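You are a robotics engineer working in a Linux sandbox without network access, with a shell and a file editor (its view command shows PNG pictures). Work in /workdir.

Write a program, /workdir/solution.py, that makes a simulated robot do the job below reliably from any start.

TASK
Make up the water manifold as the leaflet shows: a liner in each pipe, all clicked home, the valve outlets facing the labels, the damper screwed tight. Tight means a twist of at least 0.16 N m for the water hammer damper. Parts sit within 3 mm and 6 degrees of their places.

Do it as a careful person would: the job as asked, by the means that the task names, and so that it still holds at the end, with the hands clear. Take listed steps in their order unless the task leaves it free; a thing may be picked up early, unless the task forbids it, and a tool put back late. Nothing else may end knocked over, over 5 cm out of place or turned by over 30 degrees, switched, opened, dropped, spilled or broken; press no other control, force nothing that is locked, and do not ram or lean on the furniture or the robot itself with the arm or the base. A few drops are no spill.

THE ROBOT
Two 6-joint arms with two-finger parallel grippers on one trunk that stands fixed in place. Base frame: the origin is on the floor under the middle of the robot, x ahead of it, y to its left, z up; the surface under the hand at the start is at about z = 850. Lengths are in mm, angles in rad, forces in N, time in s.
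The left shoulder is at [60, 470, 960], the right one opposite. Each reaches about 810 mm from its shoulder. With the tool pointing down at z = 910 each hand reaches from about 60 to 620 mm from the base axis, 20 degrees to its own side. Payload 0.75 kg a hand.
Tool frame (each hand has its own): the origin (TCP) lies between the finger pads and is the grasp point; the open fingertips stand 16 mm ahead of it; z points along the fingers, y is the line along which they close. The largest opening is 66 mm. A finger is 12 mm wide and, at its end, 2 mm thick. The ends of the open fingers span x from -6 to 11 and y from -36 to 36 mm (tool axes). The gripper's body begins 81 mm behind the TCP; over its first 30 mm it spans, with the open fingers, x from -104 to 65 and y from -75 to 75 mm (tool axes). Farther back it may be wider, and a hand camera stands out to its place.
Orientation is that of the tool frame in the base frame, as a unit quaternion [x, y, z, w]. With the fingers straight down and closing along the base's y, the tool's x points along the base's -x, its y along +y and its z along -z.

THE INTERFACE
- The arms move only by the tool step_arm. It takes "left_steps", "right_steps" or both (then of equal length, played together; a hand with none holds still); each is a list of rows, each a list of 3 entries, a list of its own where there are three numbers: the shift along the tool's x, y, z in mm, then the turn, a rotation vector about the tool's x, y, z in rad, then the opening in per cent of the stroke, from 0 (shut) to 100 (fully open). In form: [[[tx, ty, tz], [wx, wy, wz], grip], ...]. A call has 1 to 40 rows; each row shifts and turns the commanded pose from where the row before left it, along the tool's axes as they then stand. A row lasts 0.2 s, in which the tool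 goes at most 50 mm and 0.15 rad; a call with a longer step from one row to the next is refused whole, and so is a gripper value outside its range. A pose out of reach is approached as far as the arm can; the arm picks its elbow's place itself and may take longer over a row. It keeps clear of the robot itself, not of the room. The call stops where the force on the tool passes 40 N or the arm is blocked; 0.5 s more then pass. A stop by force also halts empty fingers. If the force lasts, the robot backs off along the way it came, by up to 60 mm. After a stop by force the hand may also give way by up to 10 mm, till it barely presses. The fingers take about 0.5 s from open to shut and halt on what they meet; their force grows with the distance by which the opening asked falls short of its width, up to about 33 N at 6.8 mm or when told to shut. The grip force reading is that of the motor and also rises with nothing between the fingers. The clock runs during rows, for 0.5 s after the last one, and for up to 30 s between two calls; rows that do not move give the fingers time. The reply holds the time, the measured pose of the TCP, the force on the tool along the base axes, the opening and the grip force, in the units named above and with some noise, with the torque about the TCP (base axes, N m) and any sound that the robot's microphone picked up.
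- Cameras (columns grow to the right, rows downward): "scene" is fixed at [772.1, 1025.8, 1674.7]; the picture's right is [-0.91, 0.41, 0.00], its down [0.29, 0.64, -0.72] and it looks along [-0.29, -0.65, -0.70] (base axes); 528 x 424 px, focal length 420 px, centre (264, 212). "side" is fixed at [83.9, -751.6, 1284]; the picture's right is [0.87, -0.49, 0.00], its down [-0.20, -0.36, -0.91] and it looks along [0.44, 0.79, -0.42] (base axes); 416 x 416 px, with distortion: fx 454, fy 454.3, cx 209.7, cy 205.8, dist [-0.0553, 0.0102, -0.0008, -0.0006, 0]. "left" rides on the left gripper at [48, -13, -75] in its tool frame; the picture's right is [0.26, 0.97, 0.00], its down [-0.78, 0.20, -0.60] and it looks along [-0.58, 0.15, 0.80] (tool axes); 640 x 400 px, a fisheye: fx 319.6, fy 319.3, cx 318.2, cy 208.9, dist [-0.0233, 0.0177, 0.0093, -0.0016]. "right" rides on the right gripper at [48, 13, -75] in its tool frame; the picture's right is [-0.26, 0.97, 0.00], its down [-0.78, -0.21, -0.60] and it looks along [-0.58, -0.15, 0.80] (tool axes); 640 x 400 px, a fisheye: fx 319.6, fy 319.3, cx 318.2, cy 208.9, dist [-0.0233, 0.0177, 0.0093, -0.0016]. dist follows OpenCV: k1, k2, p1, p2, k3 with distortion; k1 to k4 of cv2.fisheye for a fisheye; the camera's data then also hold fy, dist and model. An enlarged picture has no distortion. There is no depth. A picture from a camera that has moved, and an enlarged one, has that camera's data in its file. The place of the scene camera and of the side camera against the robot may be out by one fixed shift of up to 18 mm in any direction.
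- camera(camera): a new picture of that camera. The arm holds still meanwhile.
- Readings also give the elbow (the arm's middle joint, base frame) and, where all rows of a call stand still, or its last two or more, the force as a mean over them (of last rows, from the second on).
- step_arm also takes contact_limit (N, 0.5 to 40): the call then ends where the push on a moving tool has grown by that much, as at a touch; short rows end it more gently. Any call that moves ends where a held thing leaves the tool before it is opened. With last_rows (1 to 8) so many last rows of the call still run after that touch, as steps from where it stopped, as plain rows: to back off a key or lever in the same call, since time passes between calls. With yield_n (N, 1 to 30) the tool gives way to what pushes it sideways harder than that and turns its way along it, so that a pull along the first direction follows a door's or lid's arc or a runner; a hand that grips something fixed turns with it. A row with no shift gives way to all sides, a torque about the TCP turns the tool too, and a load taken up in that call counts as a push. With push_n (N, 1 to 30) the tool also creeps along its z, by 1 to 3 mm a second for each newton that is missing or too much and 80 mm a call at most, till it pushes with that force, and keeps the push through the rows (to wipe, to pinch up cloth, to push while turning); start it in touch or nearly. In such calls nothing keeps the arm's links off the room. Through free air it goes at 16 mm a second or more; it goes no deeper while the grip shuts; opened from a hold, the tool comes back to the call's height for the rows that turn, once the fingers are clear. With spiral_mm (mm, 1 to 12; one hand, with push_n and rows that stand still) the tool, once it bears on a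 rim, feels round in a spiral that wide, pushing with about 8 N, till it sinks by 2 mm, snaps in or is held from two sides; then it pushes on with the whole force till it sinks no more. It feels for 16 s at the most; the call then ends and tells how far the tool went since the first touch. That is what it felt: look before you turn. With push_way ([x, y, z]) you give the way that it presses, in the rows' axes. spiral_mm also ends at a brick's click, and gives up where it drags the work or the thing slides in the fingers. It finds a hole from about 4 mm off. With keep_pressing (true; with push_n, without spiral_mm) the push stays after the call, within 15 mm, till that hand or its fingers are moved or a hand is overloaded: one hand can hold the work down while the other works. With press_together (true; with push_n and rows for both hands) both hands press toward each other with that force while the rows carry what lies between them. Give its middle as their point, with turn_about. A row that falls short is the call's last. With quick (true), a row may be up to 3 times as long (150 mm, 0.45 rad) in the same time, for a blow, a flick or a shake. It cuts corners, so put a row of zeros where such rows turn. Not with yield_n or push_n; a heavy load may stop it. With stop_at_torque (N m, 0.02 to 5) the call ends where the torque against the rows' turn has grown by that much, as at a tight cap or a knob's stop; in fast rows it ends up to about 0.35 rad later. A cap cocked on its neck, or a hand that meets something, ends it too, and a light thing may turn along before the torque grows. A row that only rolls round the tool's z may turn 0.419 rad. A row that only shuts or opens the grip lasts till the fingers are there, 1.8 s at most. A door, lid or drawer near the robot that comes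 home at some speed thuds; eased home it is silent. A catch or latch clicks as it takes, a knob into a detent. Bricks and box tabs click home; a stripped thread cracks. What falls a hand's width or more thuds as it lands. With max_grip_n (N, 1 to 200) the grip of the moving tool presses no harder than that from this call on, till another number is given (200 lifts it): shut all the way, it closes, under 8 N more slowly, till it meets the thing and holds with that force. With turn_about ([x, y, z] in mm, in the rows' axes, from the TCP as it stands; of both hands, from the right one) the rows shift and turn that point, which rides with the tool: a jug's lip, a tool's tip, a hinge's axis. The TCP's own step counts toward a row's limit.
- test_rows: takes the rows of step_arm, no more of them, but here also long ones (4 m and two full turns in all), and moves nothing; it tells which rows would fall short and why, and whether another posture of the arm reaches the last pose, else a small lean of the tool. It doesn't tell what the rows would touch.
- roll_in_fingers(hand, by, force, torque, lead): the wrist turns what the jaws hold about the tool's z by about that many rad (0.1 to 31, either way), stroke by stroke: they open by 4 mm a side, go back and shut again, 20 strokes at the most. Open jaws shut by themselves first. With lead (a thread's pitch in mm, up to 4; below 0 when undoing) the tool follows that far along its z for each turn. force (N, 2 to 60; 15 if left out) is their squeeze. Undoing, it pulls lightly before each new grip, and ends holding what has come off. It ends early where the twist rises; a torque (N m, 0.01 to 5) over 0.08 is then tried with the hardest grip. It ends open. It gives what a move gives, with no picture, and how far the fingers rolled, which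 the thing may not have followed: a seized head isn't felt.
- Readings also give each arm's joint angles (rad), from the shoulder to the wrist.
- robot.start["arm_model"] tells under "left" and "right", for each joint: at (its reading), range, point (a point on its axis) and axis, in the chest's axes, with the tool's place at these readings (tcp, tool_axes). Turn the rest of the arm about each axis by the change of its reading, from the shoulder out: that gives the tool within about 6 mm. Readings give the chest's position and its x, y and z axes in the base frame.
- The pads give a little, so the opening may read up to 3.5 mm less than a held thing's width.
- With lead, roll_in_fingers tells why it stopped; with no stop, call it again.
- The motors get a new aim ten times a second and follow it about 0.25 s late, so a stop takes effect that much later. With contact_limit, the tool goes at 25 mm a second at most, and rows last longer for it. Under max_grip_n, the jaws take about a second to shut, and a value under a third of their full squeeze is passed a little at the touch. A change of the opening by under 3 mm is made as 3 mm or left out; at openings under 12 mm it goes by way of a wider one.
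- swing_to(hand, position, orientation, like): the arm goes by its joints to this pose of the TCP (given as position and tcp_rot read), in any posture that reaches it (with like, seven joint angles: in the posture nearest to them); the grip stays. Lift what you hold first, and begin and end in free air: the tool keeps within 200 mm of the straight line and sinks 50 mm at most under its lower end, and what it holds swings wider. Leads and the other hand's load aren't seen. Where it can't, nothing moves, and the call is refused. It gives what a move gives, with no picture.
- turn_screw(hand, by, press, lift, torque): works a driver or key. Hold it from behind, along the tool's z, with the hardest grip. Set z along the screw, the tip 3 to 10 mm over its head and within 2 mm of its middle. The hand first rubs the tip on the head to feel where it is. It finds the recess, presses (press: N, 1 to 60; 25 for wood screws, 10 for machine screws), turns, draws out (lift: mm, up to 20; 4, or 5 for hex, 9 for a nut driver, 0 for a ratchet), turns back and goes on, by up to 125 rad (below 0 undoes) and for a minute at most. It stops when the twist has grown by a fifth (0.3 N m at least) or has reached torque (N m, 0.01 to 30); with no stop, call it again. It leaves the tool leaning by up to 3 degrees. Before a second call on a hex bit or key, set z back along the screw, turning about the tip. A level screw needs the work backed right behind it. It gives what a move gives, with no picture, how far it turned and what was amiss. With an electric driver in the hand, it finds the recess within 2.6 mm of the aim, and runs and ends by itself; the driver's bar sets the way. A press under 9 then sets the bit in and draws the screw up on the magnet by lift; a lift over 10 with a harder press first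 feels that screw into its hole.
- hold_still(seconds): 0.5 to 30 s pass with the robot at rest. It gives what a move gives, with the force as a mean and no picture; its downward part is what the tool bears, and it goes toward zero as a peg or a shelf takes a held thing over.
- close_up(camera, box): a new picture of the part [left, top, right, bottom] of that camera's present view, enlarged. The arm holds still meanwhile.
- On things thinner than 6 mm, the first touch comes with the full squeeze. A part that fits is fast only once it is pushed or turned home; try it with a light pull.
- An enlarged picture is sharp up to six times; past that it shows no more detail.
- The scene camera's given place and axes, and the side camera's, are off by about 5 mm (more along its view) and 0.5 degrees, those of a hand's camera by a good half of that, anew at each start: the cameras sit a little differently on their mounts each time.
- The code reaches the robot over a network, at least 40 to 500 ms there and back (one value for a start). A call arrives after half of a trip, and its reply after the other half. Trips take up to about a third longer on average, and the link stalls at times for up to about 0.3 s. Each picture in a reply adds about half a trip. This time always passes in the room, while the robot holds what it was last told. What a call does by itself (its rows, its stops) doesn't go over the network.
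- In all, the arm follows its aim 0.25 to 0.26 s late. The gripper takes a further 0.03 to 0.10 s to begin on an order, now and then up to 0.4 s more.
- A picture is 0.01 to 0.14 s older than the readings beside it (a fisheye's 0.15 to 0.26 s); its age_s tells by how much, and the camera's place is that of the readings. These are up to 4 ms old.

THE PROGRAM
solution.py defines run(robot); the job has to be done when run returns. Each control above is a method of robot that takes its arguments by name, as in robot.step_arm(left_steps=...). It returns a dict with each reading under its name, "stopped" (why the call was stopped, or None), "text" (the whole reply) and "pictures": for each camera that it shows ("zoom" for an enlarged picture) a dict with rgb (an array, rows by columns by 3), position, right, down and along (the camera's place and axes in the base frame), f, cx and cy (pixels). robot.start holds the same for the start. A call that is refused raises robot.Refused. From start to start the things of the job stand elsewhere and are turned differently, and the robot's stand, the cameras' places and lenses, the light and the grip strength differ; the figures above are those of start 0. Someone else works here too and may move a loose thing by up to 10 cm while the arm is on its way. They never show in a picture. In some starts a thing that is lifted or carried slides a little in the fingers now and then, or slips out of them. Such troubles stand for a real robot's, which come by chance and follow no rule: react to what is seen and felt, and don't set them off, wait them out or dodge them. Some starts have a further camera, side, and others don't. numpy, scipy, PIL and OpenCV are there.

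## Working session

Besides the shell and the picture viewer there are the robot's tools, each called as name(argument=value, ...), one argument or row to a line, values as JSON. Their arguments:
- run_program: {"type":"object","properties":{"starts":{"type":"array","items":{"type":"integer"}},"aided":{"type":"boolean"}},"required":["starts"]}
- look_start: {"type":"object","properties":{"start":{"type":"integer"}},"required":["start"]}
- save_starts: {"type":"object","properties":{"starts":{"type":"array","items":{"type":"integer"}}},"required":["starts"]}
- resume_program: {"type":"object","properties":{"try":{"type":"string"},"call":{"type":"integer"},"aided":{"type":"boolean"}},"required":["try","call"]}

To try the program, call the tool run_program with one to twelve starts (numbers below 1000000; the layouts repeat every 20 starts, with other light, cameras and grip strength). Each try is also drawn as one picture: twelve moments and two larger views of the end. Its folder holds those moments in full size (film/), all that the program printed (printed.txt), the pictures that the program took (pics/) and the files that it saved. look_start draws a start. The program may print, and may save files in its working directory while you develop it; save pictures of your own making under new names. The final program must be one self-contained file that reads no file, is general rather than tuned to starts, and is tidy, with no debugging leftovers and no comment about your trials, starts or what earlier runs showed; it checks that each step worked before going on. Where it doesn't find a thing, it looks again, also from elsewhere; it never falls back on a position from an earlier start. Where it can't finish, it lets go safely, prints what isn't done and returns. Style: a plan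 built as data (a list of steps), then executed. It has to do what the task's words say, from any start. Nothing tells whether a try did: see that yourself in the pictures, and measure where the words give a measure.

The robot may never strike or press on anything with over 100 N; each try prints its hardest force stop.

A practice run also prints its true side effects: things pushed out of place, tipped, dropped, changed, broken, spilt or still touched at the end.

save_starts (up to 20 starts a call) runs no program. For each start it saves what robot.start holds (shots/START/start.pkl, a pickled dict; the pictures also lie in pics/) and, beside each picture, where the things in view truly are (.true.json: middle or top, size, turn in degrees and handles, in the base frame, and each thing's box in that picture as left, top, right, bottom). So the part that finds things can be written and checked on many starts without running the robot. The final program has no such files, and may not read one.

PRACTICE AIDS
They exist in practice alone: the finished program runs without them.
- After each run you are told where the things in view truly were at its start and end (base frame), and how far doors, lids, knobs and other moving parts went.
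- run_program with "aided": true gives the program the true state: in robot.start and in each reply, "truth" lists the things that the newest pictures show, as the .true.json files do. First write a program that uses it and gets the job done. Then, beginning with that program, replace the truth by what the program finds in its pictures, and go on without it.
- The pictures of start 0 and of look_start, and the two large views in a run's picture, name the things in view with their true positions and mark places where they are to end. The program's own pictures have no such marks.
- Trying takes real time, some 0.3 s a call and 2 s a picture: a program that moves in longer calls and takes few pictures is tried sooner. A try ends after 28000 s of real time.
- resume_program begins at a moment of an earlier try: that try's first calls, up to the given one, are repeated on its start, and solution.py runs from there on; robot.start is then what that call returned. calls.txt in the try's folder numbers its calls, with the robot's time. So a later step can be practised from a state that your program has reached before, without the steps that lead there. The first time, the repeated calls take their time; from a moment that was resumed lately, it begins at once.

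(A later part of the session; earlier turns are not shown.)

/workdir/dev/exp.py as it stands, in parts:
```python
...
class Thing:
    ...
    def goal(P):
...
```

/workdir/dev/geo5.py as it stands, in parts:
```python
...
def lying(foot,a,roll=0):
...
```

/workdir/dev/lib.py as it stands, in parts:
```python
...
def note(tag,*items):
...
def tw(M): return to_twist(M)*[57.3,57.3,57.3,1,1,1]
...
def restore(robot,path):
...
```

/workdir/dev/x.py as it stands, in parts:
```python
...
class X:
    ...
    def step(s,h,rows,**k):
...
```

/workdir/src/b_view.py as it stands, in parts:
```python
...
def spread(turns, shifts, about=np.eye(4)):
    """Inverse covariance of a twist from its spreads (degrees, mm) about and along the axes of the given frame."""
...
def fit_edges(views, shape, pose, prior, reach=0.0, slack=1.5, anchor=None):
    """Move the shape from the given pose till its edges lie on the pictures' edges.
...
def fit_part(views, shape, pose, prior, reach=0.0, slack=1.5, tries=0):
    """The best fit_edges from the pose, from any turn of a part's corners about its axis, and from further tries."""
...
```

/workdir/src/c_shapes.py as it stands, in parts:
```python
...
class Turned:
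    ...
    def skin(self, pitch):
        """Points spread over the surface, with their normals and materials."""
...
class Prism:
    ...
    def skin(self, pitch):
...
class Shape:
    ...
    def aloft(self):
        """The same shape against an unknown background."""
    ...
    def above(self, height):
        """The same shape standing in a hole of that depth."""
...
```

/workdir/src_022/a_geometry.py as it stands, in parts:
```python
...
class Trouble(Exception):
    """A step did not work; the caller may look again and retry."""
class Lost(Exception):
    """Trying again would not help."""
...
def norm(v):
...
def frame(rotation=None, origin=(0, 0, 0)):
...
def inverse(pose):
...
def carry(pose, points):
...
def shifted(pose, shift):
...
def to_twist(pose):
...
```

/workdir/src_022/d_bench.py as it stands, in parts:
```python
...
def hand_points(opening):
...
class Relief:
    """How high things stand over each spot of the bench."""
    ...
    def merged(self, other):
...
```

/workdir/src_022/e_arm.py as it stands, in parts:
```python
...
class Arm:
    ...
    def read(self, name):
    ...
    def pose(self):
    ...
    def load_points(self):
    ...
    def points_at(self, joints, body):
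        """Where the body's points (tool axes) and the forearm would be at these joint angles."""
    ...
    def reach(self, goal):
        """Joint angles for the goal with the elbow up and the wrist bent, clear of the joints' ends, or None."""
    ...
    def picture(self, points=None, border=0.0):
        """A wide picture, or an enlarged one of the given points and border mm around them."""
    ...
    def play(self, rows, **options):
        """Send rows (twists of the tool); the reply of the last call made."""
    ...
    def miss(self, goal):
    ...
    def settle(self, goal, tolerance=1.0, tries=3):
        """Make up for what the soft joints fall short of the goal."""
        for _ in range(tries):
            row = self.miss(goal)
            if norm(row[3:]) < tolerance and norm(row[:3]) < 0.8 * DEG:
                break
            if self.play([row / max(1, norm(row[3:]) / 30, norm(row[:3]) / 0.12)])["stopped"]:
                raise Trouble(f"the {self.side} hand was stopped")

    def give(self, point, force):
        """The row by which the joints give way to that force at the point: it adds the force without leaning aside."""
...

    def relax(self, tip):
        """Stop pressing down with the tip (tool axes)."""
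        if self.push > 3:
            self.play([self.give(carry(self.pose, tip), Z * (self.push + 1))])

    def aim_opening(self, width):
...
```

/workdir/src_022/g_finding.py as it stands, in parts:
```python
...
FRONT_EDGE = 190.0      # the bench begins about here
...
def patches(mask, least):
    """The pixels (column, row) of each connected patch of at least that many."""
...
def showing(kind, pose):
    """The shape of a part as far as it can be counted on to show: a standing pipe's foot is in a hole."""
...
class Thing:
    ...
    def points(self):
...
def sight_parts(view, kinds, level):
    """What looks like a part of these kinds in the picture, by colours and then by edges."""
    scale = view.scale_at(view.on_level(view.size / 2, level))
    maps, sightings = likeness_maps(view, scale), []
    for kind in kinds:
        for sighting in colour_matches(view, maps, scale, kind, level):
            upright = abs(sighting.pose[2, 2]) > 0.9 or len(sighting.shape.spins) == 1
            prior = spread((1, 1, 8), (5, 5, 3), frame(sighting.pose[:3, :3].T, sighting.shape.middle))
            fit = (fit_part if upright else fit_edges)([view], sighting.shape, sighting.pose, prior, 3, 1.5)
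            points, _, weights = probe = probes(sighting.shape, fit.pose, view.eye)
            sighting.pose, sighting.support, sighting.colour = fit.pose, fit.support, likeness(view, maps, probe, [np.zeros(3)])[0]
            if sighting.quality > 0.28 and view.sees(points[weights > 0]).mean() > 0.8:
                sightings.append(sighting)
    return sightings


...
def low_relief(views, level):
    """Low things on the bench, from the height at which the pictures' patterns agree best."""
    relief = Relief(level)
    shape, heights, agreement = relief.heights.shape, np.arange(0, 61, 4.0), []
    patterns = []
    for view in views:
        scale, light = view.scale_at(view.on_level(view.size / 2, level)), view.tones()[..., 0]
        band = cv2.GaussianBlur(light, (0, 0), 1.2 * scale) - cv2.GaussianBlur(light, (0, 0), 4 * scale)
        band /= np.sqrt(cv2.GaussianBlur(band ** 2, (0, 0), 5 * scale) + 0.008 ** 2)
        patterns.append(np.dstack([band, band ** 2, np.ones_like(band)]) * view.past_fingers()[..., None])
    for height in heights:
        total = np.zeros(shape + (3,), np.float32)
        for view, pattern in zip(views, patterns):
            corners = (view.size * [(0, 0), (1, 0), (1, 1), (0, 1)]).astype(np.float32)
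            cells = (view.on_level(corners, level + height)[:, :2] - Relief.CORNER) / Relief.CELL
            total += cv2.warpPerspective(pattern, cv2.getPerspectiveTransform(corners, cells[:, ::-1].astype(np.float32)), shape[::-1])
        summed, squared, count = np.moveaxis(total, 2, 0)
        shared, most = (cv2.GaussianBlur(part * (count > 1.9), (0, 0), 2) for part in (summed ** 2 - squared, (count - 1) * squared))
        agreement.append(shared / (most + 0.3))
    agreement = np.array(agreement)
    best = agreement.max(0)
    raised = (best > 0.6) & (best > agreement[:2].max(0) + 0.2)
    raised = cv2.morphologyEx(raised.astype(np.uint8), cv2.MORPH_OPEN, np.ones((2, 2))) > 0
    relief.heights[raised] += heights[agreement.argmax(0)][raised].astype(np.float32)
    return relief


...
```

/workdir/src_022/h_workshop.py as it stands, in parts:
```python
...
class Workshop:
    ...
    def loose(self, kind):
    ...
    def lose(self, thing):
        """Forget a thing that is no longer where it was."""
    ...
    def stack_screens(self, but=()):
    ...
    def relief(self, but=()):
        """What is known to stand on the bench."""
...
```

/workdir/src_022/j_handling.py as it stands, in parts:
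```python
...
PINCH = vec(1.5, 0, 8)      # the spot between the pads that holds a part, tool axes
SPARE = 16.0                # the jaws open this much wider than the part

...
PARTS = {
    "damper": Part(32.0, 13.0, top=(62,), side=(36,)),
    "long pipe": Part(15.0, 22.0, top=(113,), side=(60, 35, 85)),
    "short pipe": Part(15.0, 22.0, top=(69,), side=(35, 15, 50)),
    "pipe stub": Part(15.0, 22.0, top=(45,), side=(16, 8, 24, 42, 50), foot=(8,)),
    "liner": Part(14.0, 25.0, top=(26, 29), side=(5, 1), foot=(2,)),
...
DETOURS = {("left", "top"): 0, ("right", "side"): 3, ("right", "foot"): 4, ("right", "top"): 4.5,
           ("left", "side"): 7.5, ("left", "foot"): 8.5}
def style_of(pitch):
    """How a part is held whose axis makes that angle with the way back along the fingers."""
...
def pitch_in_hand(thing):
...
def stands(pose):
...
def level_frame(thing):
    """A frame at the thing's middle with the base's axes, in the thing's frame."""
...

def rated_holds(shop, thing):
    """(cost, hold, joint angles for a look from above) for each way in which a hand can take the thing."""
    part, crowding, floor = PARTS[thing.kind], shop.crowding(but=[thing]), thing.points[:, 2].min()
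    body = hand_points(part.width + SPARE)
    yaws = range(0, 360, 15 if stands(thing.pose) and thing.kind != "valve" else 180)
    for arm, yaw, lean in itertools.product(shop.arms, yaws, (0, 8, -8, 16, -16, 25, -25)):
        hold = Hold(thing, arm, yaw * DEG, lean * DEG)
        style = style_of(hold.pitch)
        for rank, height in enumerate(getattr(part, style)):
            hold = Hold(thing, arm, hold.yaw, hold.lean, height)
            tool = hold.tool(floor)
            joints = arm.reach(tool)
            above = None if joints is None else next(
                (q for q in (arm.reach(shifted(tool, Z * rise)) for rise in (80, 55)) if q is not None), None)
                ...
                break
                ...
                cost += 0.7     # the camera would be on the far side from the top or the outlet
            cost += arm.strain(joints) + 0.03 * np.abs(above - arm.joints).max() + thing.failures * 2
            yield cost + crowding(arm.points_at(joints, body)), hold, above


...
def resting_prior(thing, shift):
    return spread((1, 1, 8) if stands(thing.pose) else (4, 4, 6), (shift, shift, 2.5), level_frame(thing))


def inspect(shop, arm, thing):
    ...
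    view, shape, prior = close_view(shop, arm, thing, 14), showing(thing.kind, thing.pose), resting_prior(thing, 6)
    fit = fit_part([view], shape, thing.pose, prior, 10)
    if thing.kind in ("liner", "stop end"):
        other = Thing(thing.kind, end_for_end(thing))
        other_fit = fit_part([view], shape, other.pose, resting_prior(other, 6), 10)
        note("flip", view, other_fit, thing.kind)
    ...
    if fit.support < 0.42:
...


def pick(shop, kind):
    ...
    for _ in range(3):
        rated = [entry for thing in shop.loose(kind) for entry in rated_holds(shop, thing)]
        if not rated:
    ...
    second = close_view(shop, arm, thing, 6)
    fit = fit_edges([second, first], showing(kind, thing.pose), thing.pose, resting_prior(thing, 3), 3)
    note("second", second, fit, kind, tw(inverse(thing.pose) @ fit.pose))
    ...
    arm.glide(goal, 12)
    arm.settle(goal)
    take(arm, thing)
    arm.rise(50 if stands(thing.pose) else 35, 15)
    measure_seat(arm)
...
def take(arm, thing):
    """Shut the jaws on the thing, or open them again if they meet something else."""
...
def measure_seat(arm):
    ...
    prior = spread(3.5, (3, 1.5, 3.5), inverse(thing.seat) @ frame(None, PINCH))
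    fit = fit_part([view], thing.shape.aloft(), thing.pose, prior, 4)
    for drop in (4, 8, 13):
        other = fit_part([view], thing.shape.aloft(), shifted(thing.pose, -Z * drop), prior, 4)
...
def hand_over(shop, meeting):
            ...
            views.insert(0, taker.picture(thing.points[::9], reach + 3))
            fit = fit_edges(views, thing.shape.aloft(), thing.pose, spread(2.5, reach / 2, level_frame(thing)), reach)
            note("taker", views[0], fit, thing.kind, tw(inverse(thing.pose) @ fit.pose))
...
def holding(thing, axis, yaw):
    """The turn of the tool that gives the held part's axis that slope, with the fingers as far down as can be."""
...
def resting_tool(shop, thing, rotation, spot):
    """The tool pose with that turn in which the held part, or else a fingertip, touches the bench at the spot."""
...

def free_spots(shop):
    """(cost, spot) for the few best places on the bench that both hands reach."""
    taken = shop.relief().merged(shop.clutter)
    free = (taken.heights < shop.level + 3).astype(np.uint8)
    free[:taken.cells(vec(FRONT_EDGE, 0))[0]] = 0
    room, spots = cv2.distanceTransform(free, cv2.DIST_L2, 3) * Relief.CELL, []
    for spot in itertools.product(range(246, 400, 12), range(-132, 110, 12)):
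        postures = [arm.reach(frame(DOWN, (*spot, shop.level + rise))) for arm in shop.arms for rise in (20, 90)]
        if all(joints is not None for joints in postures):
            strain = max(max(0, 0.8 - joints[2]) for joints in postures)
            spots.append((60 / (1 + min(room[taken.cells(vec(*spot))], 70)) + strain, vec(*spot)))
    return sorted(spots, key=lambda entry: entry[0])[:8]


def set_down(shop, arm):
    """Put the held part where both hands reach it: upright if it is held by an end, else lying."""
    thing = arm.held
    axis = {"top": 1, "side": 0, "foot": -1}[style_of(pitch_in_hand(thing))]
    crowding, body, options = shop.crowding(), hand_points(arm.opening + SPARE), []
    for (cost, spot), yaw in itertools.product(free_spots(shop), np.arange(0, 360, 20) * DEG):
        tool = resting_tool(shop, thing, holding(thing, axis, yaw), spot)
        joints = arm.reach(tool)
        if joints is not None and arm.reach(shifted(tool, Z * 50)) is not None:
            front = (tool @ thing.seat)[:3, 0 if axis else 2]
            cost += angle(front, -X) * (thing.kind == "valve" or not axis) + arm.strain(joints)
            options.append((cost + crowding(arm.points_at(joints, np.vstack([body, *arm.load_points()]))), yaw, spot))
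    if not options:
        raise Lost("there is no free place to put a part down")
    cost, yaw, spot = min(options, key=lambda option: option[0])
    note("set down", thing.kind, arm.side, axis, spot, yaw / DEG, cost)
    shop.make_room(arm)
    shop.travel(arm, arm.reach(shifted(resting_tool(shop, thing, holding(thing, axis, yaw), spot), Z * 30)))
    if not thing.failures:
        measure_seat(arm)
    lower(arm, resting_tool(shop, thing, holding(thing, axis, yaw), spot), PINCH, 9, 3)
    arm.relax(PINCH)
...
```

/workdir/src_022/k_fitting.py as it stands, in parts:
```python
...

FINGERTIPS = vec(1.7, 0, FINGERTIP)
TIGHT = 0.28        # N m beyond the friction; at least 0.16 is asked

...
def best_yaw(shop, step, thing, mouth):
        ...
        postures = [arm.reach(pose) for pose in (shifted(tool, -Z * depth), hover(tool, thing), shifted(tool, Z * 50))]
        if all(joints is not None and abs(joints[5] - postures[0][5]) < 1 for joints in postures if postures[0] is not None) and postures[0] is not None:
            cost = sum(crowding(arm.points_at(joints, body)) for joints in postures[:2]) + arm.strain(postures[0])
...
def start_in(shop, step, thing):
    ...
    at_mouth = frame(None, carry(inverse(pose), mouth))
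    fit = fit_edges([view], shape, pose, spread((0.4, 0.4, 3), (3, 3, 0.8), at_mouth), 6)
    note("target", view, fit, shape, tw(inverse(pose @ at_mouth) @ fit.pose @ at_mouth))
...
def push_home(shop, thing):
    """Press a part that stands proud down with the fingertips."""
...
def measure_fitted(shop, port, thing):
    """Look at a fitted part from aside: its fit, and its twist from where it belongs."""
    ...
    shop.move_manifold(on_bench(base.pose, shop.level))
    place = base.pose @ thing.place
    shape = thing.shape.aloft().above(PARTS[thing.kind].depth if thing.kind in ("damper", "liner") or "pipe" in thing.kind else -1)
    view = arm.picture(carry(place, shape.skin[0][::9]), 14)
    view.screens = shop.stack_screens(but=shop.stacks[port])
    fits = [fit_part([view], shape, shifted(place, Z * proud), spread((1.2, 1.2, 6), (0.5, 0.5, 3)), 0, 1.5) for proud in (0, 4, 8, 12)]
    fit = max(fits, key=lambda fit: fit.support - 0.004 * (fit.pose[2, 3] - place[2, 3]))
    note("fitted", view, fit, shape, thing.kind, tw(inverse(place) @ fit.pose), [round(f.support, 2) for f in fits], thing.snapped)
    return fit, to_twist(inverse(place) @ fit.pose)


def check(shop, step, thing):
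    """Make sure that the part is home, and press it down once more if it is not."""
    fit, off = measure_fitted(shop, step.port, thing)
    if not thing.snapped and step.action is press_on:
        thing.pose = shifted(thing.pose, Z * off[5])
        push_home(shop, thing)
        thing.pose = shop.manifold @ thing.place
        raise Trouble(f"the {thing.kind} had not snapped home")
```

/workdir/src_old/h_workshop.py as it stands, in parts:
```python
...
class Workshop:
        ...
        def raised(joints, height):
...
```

View /workdir/v/m.png

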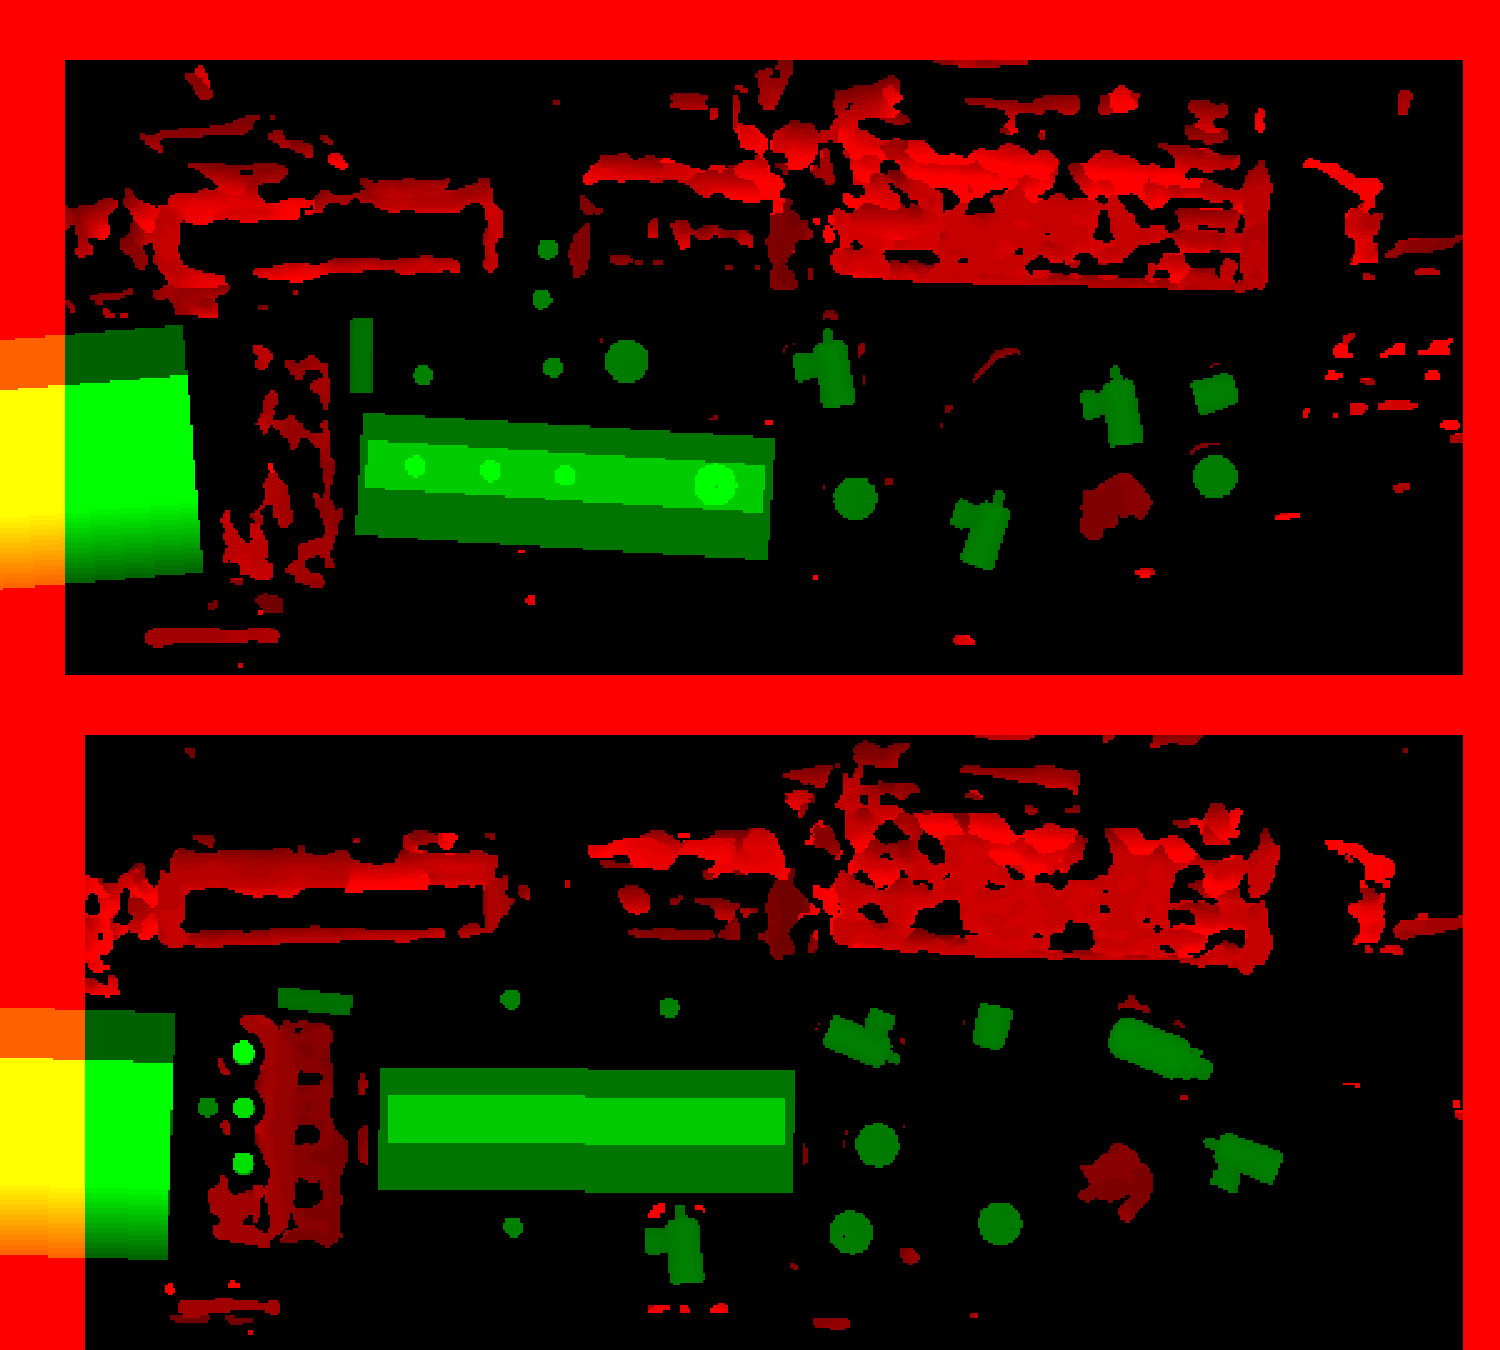

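```bash
cd /workdir && python3 - <<'E'
def sub(p,a,b):
    s=open(p).read();assert s.count(a)==1,(p,a,s.count(a));open(p,'w').write(s.replace(a,b))
# clutter specks
sub('src/g_finding.py','''    raised = cv2.morphologyEx(raised.astype(np.uint8), cv2.MORPH_OPEN, np.ones((2, 2))) > 0
    relief.heights[raised] += heights[agreement.argmax(0)][raised].astype(np.float32)
''','''    for patch in patches(cv2.morphologyEx(raised.astype(np.uint8), cv2.MORPH_OPEN, np.ones((2, 2))), 24):
        cells = tuple(patch.T[::-1])
        relief.heights[cells] += heights[agreement[(..., *cells)].argmax(0)]
''')
sub('src/g_finding.py','''            upright = abs(sighting.pose[2, 2]) > 0.9 or len(sighting.shape.spins) == 1
            prior = spread((1, 1, 8), (5, 5, 3), frame(sighting.pose[:3, :3].T, sighting.shape.middle))
            fit = (fit_part if upright else fit_edges)([view], sighting.shape, sighting.pose, prior, 3, 1.5)
''','''            prior = spread((1, 1, 8), (5, 5, 3), frame(sighting.pose[:3, :3].T, sighting.shape.middle))
            fit = fit_part([view], sighting.shape, sighting.pose, prior, 3, tries=6 * (kind == "damper"))
''')
sub('src/e_arm.py','''            row = self.miss(goal)
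            if norm(row[3:]) < tolerance''','''            short = self.pose[2, 3] - goal[2, 3]
            row = self.miss(shifted(goal, Z * short) if self.push > 7 and 0 < short < 2.5 else goal)
            if norm(row[3:]) < tolerance''')
sub('src/e_arm.py','''    def relax(self, tip):
        """Stop pressing down with the tip (tool axes)."""
        if self.push > 3:
            self.play([self.give(carry(self.pose, tip), Z * (self.push + 1))])
''','''    def relax(self, tip, force=-1.0):
        """Press down with the tip (tool axes) by no more than about that force."""
        if self.push > force + 4:
            self.play([self.give(carry(self.pose, tip), Z * (self.push - force))])
''')
J='src/j_handling.py'
sub(J,'''def rated_holds(shop, thing):
    """(cost, hold, joint angles for a look from above) for each way in which a hand can take the thing."""
    part, crowding, floor = PARTS[thing.kind], shop.crowding(but=[thing]), thing.points[:, 2].min()
''','''def rated_holds(shop, thing, crowding):
    """(cost, hold, joint angles for a look from above) for each way in which a hand can take the thing."""
    part, floor = PARTS[thing.kind], thing.points[:, 2].min()
''')
sub(J,'''            cost += arm.strain(joints) + 0.03''','''            if style == "side" and arm is shop.right and height > part.top[0] - 18:
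                cost += DETOURS["right", "top"]     # no room would be left for the other hand
            cost += arm.strain(joints) + 0.03''')
sub(J,'for entry in rated_holds(shop, thing)]','for entry in rated_holds(shop, thing, shop.crowding([thing]))]')
sub(J,'''    return spread((1, 1, 8) if stands(thing.pose) else (4, 4, 6), (shift, shift, 2.5), level_frame(thing))''',
'''    return spread((1, 1, 8) if stands(thing.pose) else (4, 4, 7), (shift, shift, 2.5), level_frame(thing))''')
sub(J,'''    fit = fit_part([view], shape, thing.pose, prior, 10)
    if thing.kind in''','''    fit = fit_part([view], shape, thing.pose, prior, 10, tries=12)
    if thing.kind in''')
sub(J,'resting_prior(other, 6), 10)','resting_prior(other, 6), 10, tries=12)')
sub(J,'''    fit = fit_edges([second, first], showing(kind, thing.pose), thing.pose, resting_prior(thing, 3), 3)''',
'''    fit = fit_part([second, first], showing(kind, thing.pose), thing.pose, resting_prior(thing, 3), 3, tries=4)''')
sub(J,'''    arm.settle(goal)
    take(arm, thing)''','''    arm.settle(goal)
    arm.relax(FINGERTIPS, 5)
    take(arm, thing)''')
sub(J,'''SPARE = 16.0 ''','''FINGERTIPS = vec(1.7, 0, FINGERTIP)
SPARE = 16.0 ''')
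sub(J,'''    fit = fit_part([view], thing.shape.aloft(), thing.pose, prior, 4)
    for drop''','''    fit = fit_part([view], thing.shape.aloft(), thing.pose, prior, 4, tries=10)
    for drop''')
sub(J,'''            fit = fit_edges(views, thing.shape.aloft(), thing.pose, spread(2.5, reach / 2, level_frame(thing)), reach)''',
'''            fit = fit_part(views, thing.shape.aloft(), thing.pose, spread(2, reach / 2, level_frame(thing)), reach, tries=10)''')
s=open(J).read()
old=s[s.index('def free_spots('):s.index('    note("set down"')]
new='''def free_spots(shop):
    """(cost, spot) for the best few places on the bench that both hands reach."""
    taken = shop.relief().merged(shop.clutter)
    free = (taken.heights < shop.level + 3).astype(np.uint8)
    free[:taken.cells(vec(FRONT_EDGE, 0))[0]] = 0
    room, spots, best = cv2.distanceTransform(free, cv2.DIST_L2, 3) * Relief.CELL, [], []
    for spot in itertools.product(range(234, 480, 12), range(-156, 130, 12)):
        postures = [arm.reach(frame(DOWN, (*spot, shop.level + rise))) for arm in shop.arms for rise in (20, 90)]
        if all(joints is not None for joints in postures) and room[taken.cells(vec(*spot))] > 20:
            strain = max(max(0, 0.8 - joints[2]) for joints in postures)
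            spots.append((60 / min(room[taken.cells(vec(*spot))], 70) + strain, vec(*spot)))
    for cost, spot in sorted(spots, key=lambda entry: entry[0]):
        if all(norm(spot - other) > 20 for _, other in best):
            best.append((cost, spot))
    return best[:10]


def set_down(shop, arm):
    """Put the held part where it is easily taken again: upright if it is held by an end, else lying."""
    thing = arm.held
    axis = {"top": 1, "side": 0, "foot": -1}[style_of(pitch_in_hand(thing))]
    crowding, body, options = shop.crowding(), np.vstack([hand_points(arm.opening + SPARE), *arm.load_points()]), []
    for (cost, spot), yaw in itertools.product(free_spots(shop), np.arange(0, 360, 30) * DEG):
        tool = resting_tool(shop, thing, holding(thing, axis, yaw), spot)
        joints = arm.reach(tool)
        if joints is not None and arm.reach(shifted(tool, Z * 50)) is not None:
            options.append((cost + arm.strain(joints) + crowding(arm.points_at(joints, body)), yaw, spot, tool @ thing.seat))
    if not options:
        raise Lost("there is no free place to put a part down")

    def with_next_hold(option):
        return option[0] + min((entry[0] for entry in rated_holds(shop, Thing(thing.kind, option[3]), crowding)), default=50)

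    cost, yaw, spot, _ = min(sorted(options, key=lambda option: option[0])[:12 if axis else 40], key=with_next_hold)
'''
open(J,'w').write(s.replace(old,new))
K='src/k_fitting.py'
sub(K,'FINGERTIPS = vec(1.7, 0, FINGERTIP)\n','')
sub(K,'''        if all(joints is not None and abs(joints[5] - postures[0][5]) < 1 for joints in postures if postures[0] is not None) and postures[0] is not None:''',
'''        if all(joints is not None for joints in postures) and np.ptp(postures, axis=0).max() < 1:''')
sub(K,'''    fit = fit_edges([view], shape, pose, spread((0.4, 0.4, 3), (3, 3, 0.8), at_mouth), 6)''','''    fit = fit_part([view], shape, pose, spread((0.4, 0.4, 3), (3, 3, 0.8), at_mouth), 6, tries=6)''')
s=open(K).read()
old=s[s.index('    place = base.pose @ thing.place'):]
new='''    place = base.pose @ thing.place
    shape = thing.shape.aloft().above(PARTS[thing.kind].depth if thing.kind in ("damper", "liner") or "pipe" in thing.kind else -1)
    view = arm.picture(carry(place, shape.skin[0][::9]), 14)
    view.screens = shop.stack_screens(but=shop.stacks[port])
    prior = spread((1.2, 1.2, 6), (0.5, 0.5, 3))
    if thing.kind == "liner":
        pipe = shop.stacks[port][0]
        with_liner, bare = (fit_part([view], option.aloft().above(option.length - 6), base.pose @ pipe.place, spread(0.3, 0.8), 2, tries=6)
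                            for option in (LINED[pipe.kind], pipe.shape))
        note("lined", view, with_liner, LINED[pipe.kind].above(pipe.shape.length - 6), bare)
    fits = [fit_part([view], shape, shifted(place, Z * proud), prior, 0, 1.5) for proud in (0, 4, 8, 12)]
    fit = max(fits, key=lambda fit: fit.support - 0.004 * (fit.pose[2, 3] - place[2, 3]))
    note("fitted", view, fit, shape, thing.kind, tw(inverse(place) @ fit.pose), [round(f.support, 2) for f in fits], thing.snapped)
    return fit, to_twist(inverse(place) @ fit.pose)


def check(shop, step, thing):
    """Make sure that the part is home, and press it down once more if it is not."""
    fit, off = measure_fitted(shop, step.port, thing)
    if fit.support < 0.4:
        shop.lose(thing)
        raise Trouble(f"the {thing.kind} is not in its place")
    if not thing.snapped and step.action is press_on:
        thing.pose = shifted(thing.pose, Z * off[5])
        push_home(shop, thing)
        thing.pose = shop.manifold @ thing.place
        raise Trouble(f"the {thing.kind} had not snapped home")
'''
open(K,'w').write(s.replace(old,new))
E
cat > /tmp/t.py <<'E'
import sys,time,os;sys.path.insert(0,'/workdir/dev');os.makedirs('/tmp/w',exist_ok=True);os.chdir('/tmp/w')
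import lib
from lib import *
shop=restore(None,'/workdir/runs/022_start0/cp_4.pkl')
lib.note=lambda tag,*a:print('   ',tag,*a)
t=shop.loose('pipe stub')[0];r=min(rated_holds(shop,t,shop.crowding([t])),key=lambda e:e[0]);h=r[1];print(r[0],h.arm.side,h.yaw,h.lean,h.height)
t.seat=inverse(h.tool(850))@t.pose;t.holder=h.arm;h.arm.held=t
t0=time.time()
try: set_down(shop,h.arm)
except AttributeError as e: print(e)
print(time.time()-t0)
E
python3 /tmp/t.py
```

```text
9.757495983904255 left 3.141592653589793 0.0 42
    set down pipe stub left 0 [258. -72.] 29.999999999999996 4.207289096303427
'NoneType' object has no attribute 'step_arm'
6.171478033065796
```

run_program(
  starts=[0,9,1,2,3,5],
  aided=true,
)

```text
start 0: the program ran to its end; ended at 572 s after 370 calls; force stops 0; side effects: none; picture: runs/023_start0/film.png
truly, at the start (base frame, mm): brass manifold middle [319.0, 145.0, 887.0], turned -95.0 degrees; pipe liner middle [410.0, 156.0, 863.0], turned 29.0 degrees; pipe liner middle [405.0, 259.0, 863.0], turned -145.0 degrees; pipe liner middle [503.0, 159.0, 863.0], turned -51.0 degrees; pipe liner middle [464.0, 165.0, 863.0], turned 20.0 degrees; short pipe middle [352.0, 403.0, 898.0], turned -90.0 degrees; appliance valve middle [409.0, -61.0, 862.0], turned 99.0 degrees; blue handwheel middle [414.0, 95.0, 861.0], turned 179.0 degrees; long pipe middle [396.0, 403.0, 920.0], turned -90.0 degrees; appliance valve middle [282.0, -184.0, 862.0], turned 71.0 degrees; green handwheel middle [320.0, -373.0, 861.0], turned -109.0 degrees; short pipe middle [308.0, 403.0, 898.0], turned -90.0 degrees; appliance valve middle [376.0, -290.0, 862.0], turned 98.0 degrees; yellow handwheel middle [304.0, -86.0, 861.0], turned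 0.0 degrees; pipe stub middle [418.0, 309.0, 857.0], turned 179.0 degrees; stop end middle [387.0, -374.0, 862.0], turned 106.0 degrees
truly, at the end (base frame, mm): brass manifold middle [318.0, 145.0, 887.0], turned -95.0 degrees; pipe liner middle [410.0, 156.0, 863.0], turned 29.0 degrees; pipe liner middle [405.0, 259.0, 863.0], turned -145.0 degrees; pipe liner middle [503.0, 159.0, 863.0], turned -51.0 degrees; pipe liner middle [464.0, 165.0, 863.0], turned 20.0 degrees; short pipe middle [352.0, 403.0, 898.0], turned -90.0 degrees; appliance valve middle [409.0, -61.0, 862.0], turned 99.0 degrees; blue handwheel middle [414.0, 95.0, 861.0], turned 179.0 degrees; long pipe middle [212.0, -28.0, 857.0], turned 82.0 degrees; appliance valve middle [282.0, -184.0, 862.0], turned 71.0 degrees; green handwheel middle [320.0, -373.0, 861.0], turned -109.0 degrees; short pipe middle [308.0, 403.0, 898.0], turned -90.0 degrees; appliance valve middle [376.0, -290.0, 862.0], turned 98.0 degrees; yellow handwheel middle [304.0, -86.0, 861.0], turned 0.0 degrees; pipe stub middle [418.0, 309.0, 857.0], turned 179.0 degrees; stop end middle [387.0, -374.0, 862.0], turned 106.0 degrees
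long pipe on the washer port: the long pipe is not where it was seen
stopped: no long pipe was found
not done: long pipe on the washer port; short pipe on the sink port; short pipe on the dishes port; pipe stub on the spare port; liner on the sink port; liner on the washer port; liner on the dishes port; liner on the spare port; stop end on the spare port; valve on the sink port; valve on the dishes port; valve on the washer port; blue wheel on the sink port; yellow wheel on the dishes port; green wheel on the washer port

start 9: the program ran to its end; ended at 886 s after 635 calls; force stops 0; side effects: none; picture: runs/023_start9/film.png
truly, at the start (base frame, mm): brass manifold middle [335.0, 130.0, 887.0], turned -90.0 degrees; pipe liner middle [440.0, 190.0, 863.0], turned -72.0 degrees; pipe liner middle [433.0, 63.0, 863.0], turned -161.0 degrees; pipe liner middle [257.0, 188.0, 863.0], turned -77.0 degrees; pipe liner middle [353.0, 433.0, 863.0], turned 114.0 degrees; short pipe middle [352.0, 403.0, 898.0], turned -90.0 degrees; appliance valve middle [243.0, 60.0, 862.0], turned 96.0 degrees; blue handwheel middle [324.0, -103.0, 861.0], turned -13.0 degrees; long pipe middle [396.0, 403.0, 920.0], turned -90.0 degrees; appliance valve middle [412.0, -95.0, 862.0], turned -23.0 degrees; green handwheel middle [261.0, -201.0, 861.0], turned 169.0 degrees; short pipe middle [308.0, 403.0, 898.0], turned -90.0 degrees; appliance valve middle [309.0, -390.0, 862.0], turned 159.0 degrees; yellow handwheel middle [254.0, -82.0, 861.0], turned 123.0 degrees; pipe stub middle [439.0, 346.0, 857.0], turned -6.0 degrees; stop end middle [419.0, -194.0, 862.0], turned -13.0 degrees
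truly, at the end (base frame, mm): brass manifold middle [335.0, 130.0, 887.0], turned -90.0 degrees; pipe liner middle [343.0, 250.0, 975.0], turned -99.0 degrees; pipe liner middle [343.0, 190.0, 1019.0], turned -149.0 degrees; pipe liner middle [343.0, 130.0, 975.0], turned 39.0 degrees; pipe liner middle [353.0, 433.0, 863.0], turned 114.0 degrees; short pipe middle [343.0, 130.0, 945.0], turned -96.0 degrees; appliance valve middle [243.0, 60.0, 862.0], turned 96.0 degrees; blue handwheel middle [324.0, -103.0, 861.0], turned -13.0 degrees; long pipe middle [343.0, 190.0, 967.0], turned -71.0 degrees; appliance valve middle [412.0, -95.0, 862.0], turned -23.0 degrees; green handwheel middle [261.0, -201.0, 861.0], turned 169.0 degrees; short pipe middle [343.0, 250.0, 945.0], turned 98.0 degrees; appliance valve middle [309.0, -390.0, 862.0], turned 159.0 degrees; yellow handwheel middle [248.0, -151.0, 861.0], turned 121.0 degrees; pipe stub middle [343.0, 70.0, 932.0], turned -13.0 degrees; stop end middle [419.0, -194.0, 862.0], turned -13.0 degrees
damper on the damper port: the damper cannot be brought to its place as it is held
damper on the damper port: the damper met the rim
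short pipe on the dishes port: the short pipe met the rim
liner on the spare port: no free way for the left hand
liner on the spare port: no free way for the left hand
liner on the spare port: no free way for the left hand
liner on the spare port: no free way for the left hand
liner on the spare port: no free way for the left hand
liner on the spare port: no free way for the left hand
liner on the spare port: no free way for the left hand
liner on the spare port: no free way for the left hand
stopped: 8 attempts failed
not done: liner on the spare port; stop end on the spare port; valve on the sink port; valve on the dishes port; valve on the washer port; blue wheel on the sink port; yellow wheel on the dishes port; green wheel on the washer port

start 1: the program ran to its end; ended at 643 s after 449 calls; force stops 0; side effects: none; picture: runs/023_start1/film.png
truly, at the start (base frame, mm): brass manifold middle [335.0, 180.0, 887.0], turned -90.0 degrees; pipe liner middle [471.0, 210.0, 863.0], turned 145.0 degrees; pipe liner middle [262.0, 250.0, 863.0], turned 155.0 degrees; pipe liner middle [441.0, 376.0, 863.0], turned -82.0 degrees; pipe liner middle [424.0, 166.0, 863.0], turned 63.0 degrees; short pipe middle [336.0, 452.0, 898.0], turned -88.0 degrees; appliance valve middle [399.0, -28.0, 862.0], turned 106.0 degrees; blue handwheel middle [425.0, 53.0, 861.0], turned -132.0 degrees; long pipe middle [380.0, 453.0, 920.0], turned -88.0 degrees; appliance valve middle [385.0, -321.0, 862.0], turned 121.0 degrees; green handwheel middle [260.0, -182.0, 861.0], turned 101.0 degrees; short pipe middle [292.0, 451.0, 898.0], turned -88.0 degrees; appliance valve middle [386.0, -192.0, 862.0], turned 54.0 degrees; yellow handwheel middle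 [249.0, -24.0, 861.0], turned 64.0 degrees; pipe stub middle [428.0, 280.0, 857.0], turned -178.0 degrees; stop end middle [273.0, -373.0, 862.0], turned -143.0 degrees
truly, at the end (base frame, mm): brass manifold middle [317.0, 178.0, 887.0], turned -96.0 degrees; pipe liner middle [471.0, 210.0, 863.0], turned 145.0 degrees; pipe liner middle [262.0, 250.0, 863.0], turned 155.0 degrees; pipe liner middle [441.0, 376.0, 863.0], turned -82.0 degrees; pipe liner middle [424.0, 166.0, 863.0], turned 63.0 degrees; short pipe middle [336.0, 452.0, 898.0], turned -88.0 degrees; appliance valve middle [399.0, -28.0, 862.0], turned 106.0 degrees; blue handwheel middle [428.0, 53.0, 861.0], turned -130.0 degrees; long pipe middle [380.0, 453.0, 920.0], turned -88.0 degrees; appliance valve middle [385.0, -321.0, 862.0], turned 121.0 degrees; green handwheel middle [260.0, -182.0, 861.0], turned 101.0 degrees; short pipe middle [292.0, 451.0, 898.0], turned -88.0 degrees; appliance valve middle [386.0, -192.0, 862.0], turned 54.0 degrees; yellow handwheel middle [249.0, -24.0, 861.0], turned 64.0 degrees; pipe stub middle [428.0, 280.0, 857.0], turned -178.0 degrees; stop end middle [273.0, -373.0, 862.0], turned -143.0 degrees
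damper on the damper port: the left hand was stopped
damper on the damper port: the place for the damper was not where it had been
damper on the damper port: the place for the damper was not where it had been
damper on the damper port: the place for the damper was not where it had been
damper on the damper port: the place for the damper was not where it had been
damper on the damper port: the damper does not sit as expected in the fingers
damper on the damper port: the damper is not where it was seen
stopped: no damper was found
not done: damper on the damper port; long pipe on the washer port; short pipe on the sink port; short pipe on the dishes port; pipe stub on the spare port; liner on the sink port; liner on the washer port; liner on the dishes port; liner on the spare port; stop end on the spare port; valve on the sink port; valve on the dishes port; valve on the washer port; blue wheel on the sink port; yellow wheel on the dishes port; green wheel on the washer port

start 2: the program ran to its end; ended at 626 s after 516 calls; force stops 13, the hardest at 56 N; side effects: manifold pipe spare on the floor; picture: runs/023_start2/film.png
truly, at the start (base frame, mm): brass manifold middle [365.0, 204.0, 887.0], turned -87.0 degrees; pipe liner middle [466.0, 215.0, 863.0], turned 64.0 degrees; pipe liner middle [462.0, 267.0, 863.0], turned 113.0 degrees; pipe liner middle [309.0, 532.0, 863.0], turned 42.0 degrees; pipe liner middle [277.0, 154.0, 863.0], turned -20.0 degrees; short pipe middle [430.0, 475.0, 898.0], turned -97.0 degrees; appliance valve middle [410.0, -154.0, 862.0], turned -14.0 degrees; blue handwheel middle [340.0, -129.0, 861.0], turned 72.0 degrees; long pipe middle [474.0, 470.0, 920.0], turned -97.0 degrees; appliance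 valve middle [344.0, -23.0, 862.0], turned -48.0 degrees; green handwheel middle [424.0, -229.0, 861.0], turned 20.0 degrees; short pipe middle [386.0, 481.0, 898.0], turned -97.0 degrees; appliance valve middle [413.0, -79.0, 862.0], turned -20.0 degrees; yellow handwheel middle [320.0, -313.0, 861.0], turned -59.0 degrees; pipe stub middle [340.0, 398.0, 857.0], turned -99.0 degrees; stop end middle [456.0, 26.0, 862.0], turned 178.0 degrees
truly, at the end (base frame, mm): brass manifold middle [365.0, 204.0, 887.0], turned -87.0 degrees; pipe liner middle [466.0, 215.0, 863.0], turned 64.0 degrees; pipe liner middle [462.0, 267.0, 863.0], turned 113.0 degrees; pipe liner middle [309.0, 532.0, 863.0], turned 42.0 degrees; pipe liner middle [277.0, 154.0, 863.0], turned -20.0 degrees; short pipe middle [367.0, 324.0, 945.0], turned -128.0 degrees; appliance valve middle [410.0, -154.0, 862.0], turned -14.0 degrees; blue handwheel middle [340.0, -129.0, 861.0], turned 72.0 degrees; long pipe middle [370.0, 264.0, 967.0], turned -67.0 degrees; appliance valve middle [344.0, -23.0, 862.0], turned -48.0 degrees; green handwheel middle [424.0, -229.0, 861.0], turned 20.0 degrees; short pipe middle [373.0, 204.0, 945.0], turned -4.0 degrees; appliance valve middle [413.0, -79.0, 862.0], turned -20.0 degrees; yellow handwheel middle [320.0, -313.0, 861.0], turned -59.0 degrees; pipe stub middle [296.0, -82.0, 7.0], turned 89.0 degrees; stop end middle [456.0, 26.0, 862.0], turned 178.0 degrees
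damper on the damper port: the right hand was stopped
damper on the damper port: the right hand was stopped
damper on the damper port: the right hand was stopped
damper on the damper port: the right hand was stopped
damper on the damper port: the right hand was stopped
damper on the damper port: the right hand was stopped
pipe stub on the spare port: the left hand was stopped
pipe stub on the spare port: the left hand was stopped
pipe stub on the spare port: the left hand was stopped
pipe stub on the spare port: the left hand was stopped
pipe stub on the spare port: the left hand was stopped
pipe stub on the spare port: the left hand was stopped
pipe stub on the spare port: the left hand was stopped
pipe stub on the spare port: the pipe stub is not where it was seen
stopped: 8 attempts failed
not done: pipe stub on the spare port; liner on the sink port; liner on the washer port; liner on the dishes port; liner on the spare port; stop end on the spare port; valve on the sink port; valve on the dishes port; valve on the washer port; blue wheel on the sink port; yellow wheel on the dishes port; green wheel on the washer port

start 3: the program ran to its end; ended at 620 s after 477 calls; force stops 0; side effects: none; picture: runs/023_start3/film.png
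truly, at the start (base frame, mm): brass manifold middle [435.0, 232.0, 887.0], turned -89.0 degrees; pipe liner middle [542.0, 445.0, 863.0], turned -81.0 degrees; pipe liner middle [340.0, 206.0, 863.0], turned 66.0 degrees; pipe liner middle [514.0, 327.0, 863.0], turned -107.0 degrees; pipe liner middle [356.0, 301.0, 863.0], turned -66.0 degrees; short pipe middle [448.0, 492.0, 898.0], turned -94.0 degrees; appliance valve middle [447.0, -8.0, 862.0], turned -165.0 degrees; blue handwheel middle [375.0, -15.0, 861.0], turned -37.0 degrees; long pipe middle [492.0, 489.0, 920.0], turned -94.0 degrees; appliance valve middle [514.0, -40.0, 862.0], turned -139.0 degrees; green handwheel middle [499.0, -154.0, 861.0], turned 147.0 degrees; short pipe middle [404.0, 495.0, 898.0], turned -94.0 degrees; appliance valve middle [466.0, -224.0, 862.0], turned -61.0 degrees; yellow handwheel middle [371.0, -99.0, 861.0], turned 178.0 degrees; pipe stub middle [541.0, 510.0, 857.0], turned -97.0 degrees; stop end middle [429.0, -135.0, 862.0], turned 100.0 degrees
truly, at the end (base frame, mm): brass manifold middle [434.0, 232.0, 887.0], turned -89.0 degrees; pipe liner middle [542.0, 445.0, 863.0], turned -81.0 degrees; pipe liner middle [340.0, 206.0, 863.0], turned 66.0 degrees; pipe liner middle [514.0, 327.0, 863.0], turned -107.0 degrees; pipe liner middle [356.0, 301.0, 863.0], turned -66.0 degrees; short pipe middle [440.0, 352.0, 945.0], turned -4.0 degrees; appliance valve middle [447.0, -8.0, 862.0], turned -165.0 degrees; blue handwheel middle [375.0, -15.0, 861.0], turned -37.0 degrees; long pipe middle [441.0, 292.0, 967.0], turned -68.0 degrees; appliance valve middle [514.0, -40.0, 862.0], turned -139.0 degrees; green handwheel middle [499.0, -154.0,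 861.0], turned 147.0 degrees; short pipe middle [442.0, 232.0, 945.0], turned 15.0 degrees; appliance valve middle [466.0, -224.0, 862.0], turned -61.0 degrees; yellow handwheel middle [371.0, -99.0, 861.0], turned 178.0 degrees; pipe stub middle [443.0, 172.0, 932.0], turned -85.0 degrees; stop end middle [429.0, -135.0, 862.0], turned 100.0 degrees
stopped: row 1 steps farther than a row can; nothing moved
not done: pipe stub on the spare port; liner on the sink port; liner on the washer port; liner on the dishes port; liner on the spare port; stop end on the spare port; valve on the sink port; valve on the dishes port; valve on the washer port; blue wheel on the sink port; yellow wheel on the dishes port; green wheel on the washer port

start 5: the program ran to its end; ended at 1112 s after 656 calls; force stops 7, the hardest at 52 N; side effects: none; picture: runs/023_start5/film.png
truly, at the start (base frame, mm): brass manifold middle [350.0, 144.0, 887.0], turned -89.0 degrees; pipe liner middle [437.0, 268.0, 863.0], turned 146.0 degrees; pipe liner middle [263.0, 162.0, 863.0], turned -147.0 degrees; pipe liner middle [428.0, 203.0, 863.0], turned -176.0 degrees; pipe liner middle [441.0, 360.0, 863.0], turned -88.0 degrees; short pipe middle [352.0, 403.0, 898.0], turned -90.0 degrees; appliance valve middle [250.0, 106.0, 862.0], turned 101.0 degrees; blue handwheel middle [387.0, -121.0, 861.0], turned -178.0 degrees; long pipe middle [396.0, 403.0, 920.0], turned -90.0 degrees; appliance valve middle [274.0, -147.0, 862.0], turned 70.0 degrees; green handwheel middle [402.0, -195.0, 861.0], turned -44.0 degrees; short pipe middle [308.0, 403.0, 898.0], turned -90.0 degrees; appliance valve middle [384.0, -351.0, 862.0], turned 146.0 degrees;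 yellow handwheel middle [436.0, 15.0, 861.0], turned -93.0 degrees; pipe stub middle [257.0, 439.0, 857.0], turned 171.0 degrees; stop end middle [280.0, -391.0, 862.0], turned -26.0 degrees
truly, at the end (base frame, mm): brass manifold middle [348.0, 144.0, 887.0], turned -89.0 degrees; pipe liner middle [356.0, 144.0, 975.0], turned 86.0 degrees; pipe liner middle [355.0, 265.0, 975.0], turned -87.0 degrees; pipe liner middle [417.0, 140.0, 856.0], turned 168.0 degrees; pipe liner middle [356.0, 204.0, 1019.0], turned -73.0 degrees; short pipe middle [356.0, 145.0, 945.0], turned -9.0 degrees; appliance valve middle [250.0, 106.0, 862.0], turned 101.0 degrees; blue handwheel middle [387.0, -121.0, 861.0], turned -178.0 degrees; long pipe middle [356.0, 204.0, 967.0], turned 0.0 degrees; appliance valve middle [274.0, -147.0, 862.0], turned 70.0 degrees; green handwheel middle [402.0, -195.0, 861.0], turned -44.0 degrees; short pipe middle [355.0, 264.0, 945.0], turned 115.0 degrees; appliance valve middle [384.0, -351.0, 862.0], turned 146.0 degrees; yellow handwheel middle [436.0, 15.0, 861.0], turned -93.0 degrees; pipe stub middle [357.0, 85.0, 932.0], turned -58.0 degrees; stop end middle [280.0, -391.0, 862.0], turned -26.0 degrees
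long pipe on the washer port: the long pipe had not snapped home
liner on the washer port: the jaws did not get the liner
liner on the spare port: the liner is not where it was seen
liner on the spare port: the left hand was stopped
liner on the spare port: the left hand was stopped
liner on the spare port: the left hand was stopped
liner on the spare port: the left hand was stopped
liner on the spare port: the left hand was stopped
liner on the spare port: the left hand was stopped
liner on the spare port: the left hand was stopped
stopped: 8 attempts failed
not done: liner on the spare port; stop end on the spare port; valve on the sink port; valve on the dishes port; valve on the washer port; blue wheel on the sink port; yellow wheel on the dishes port; green wheel on the washer port
```

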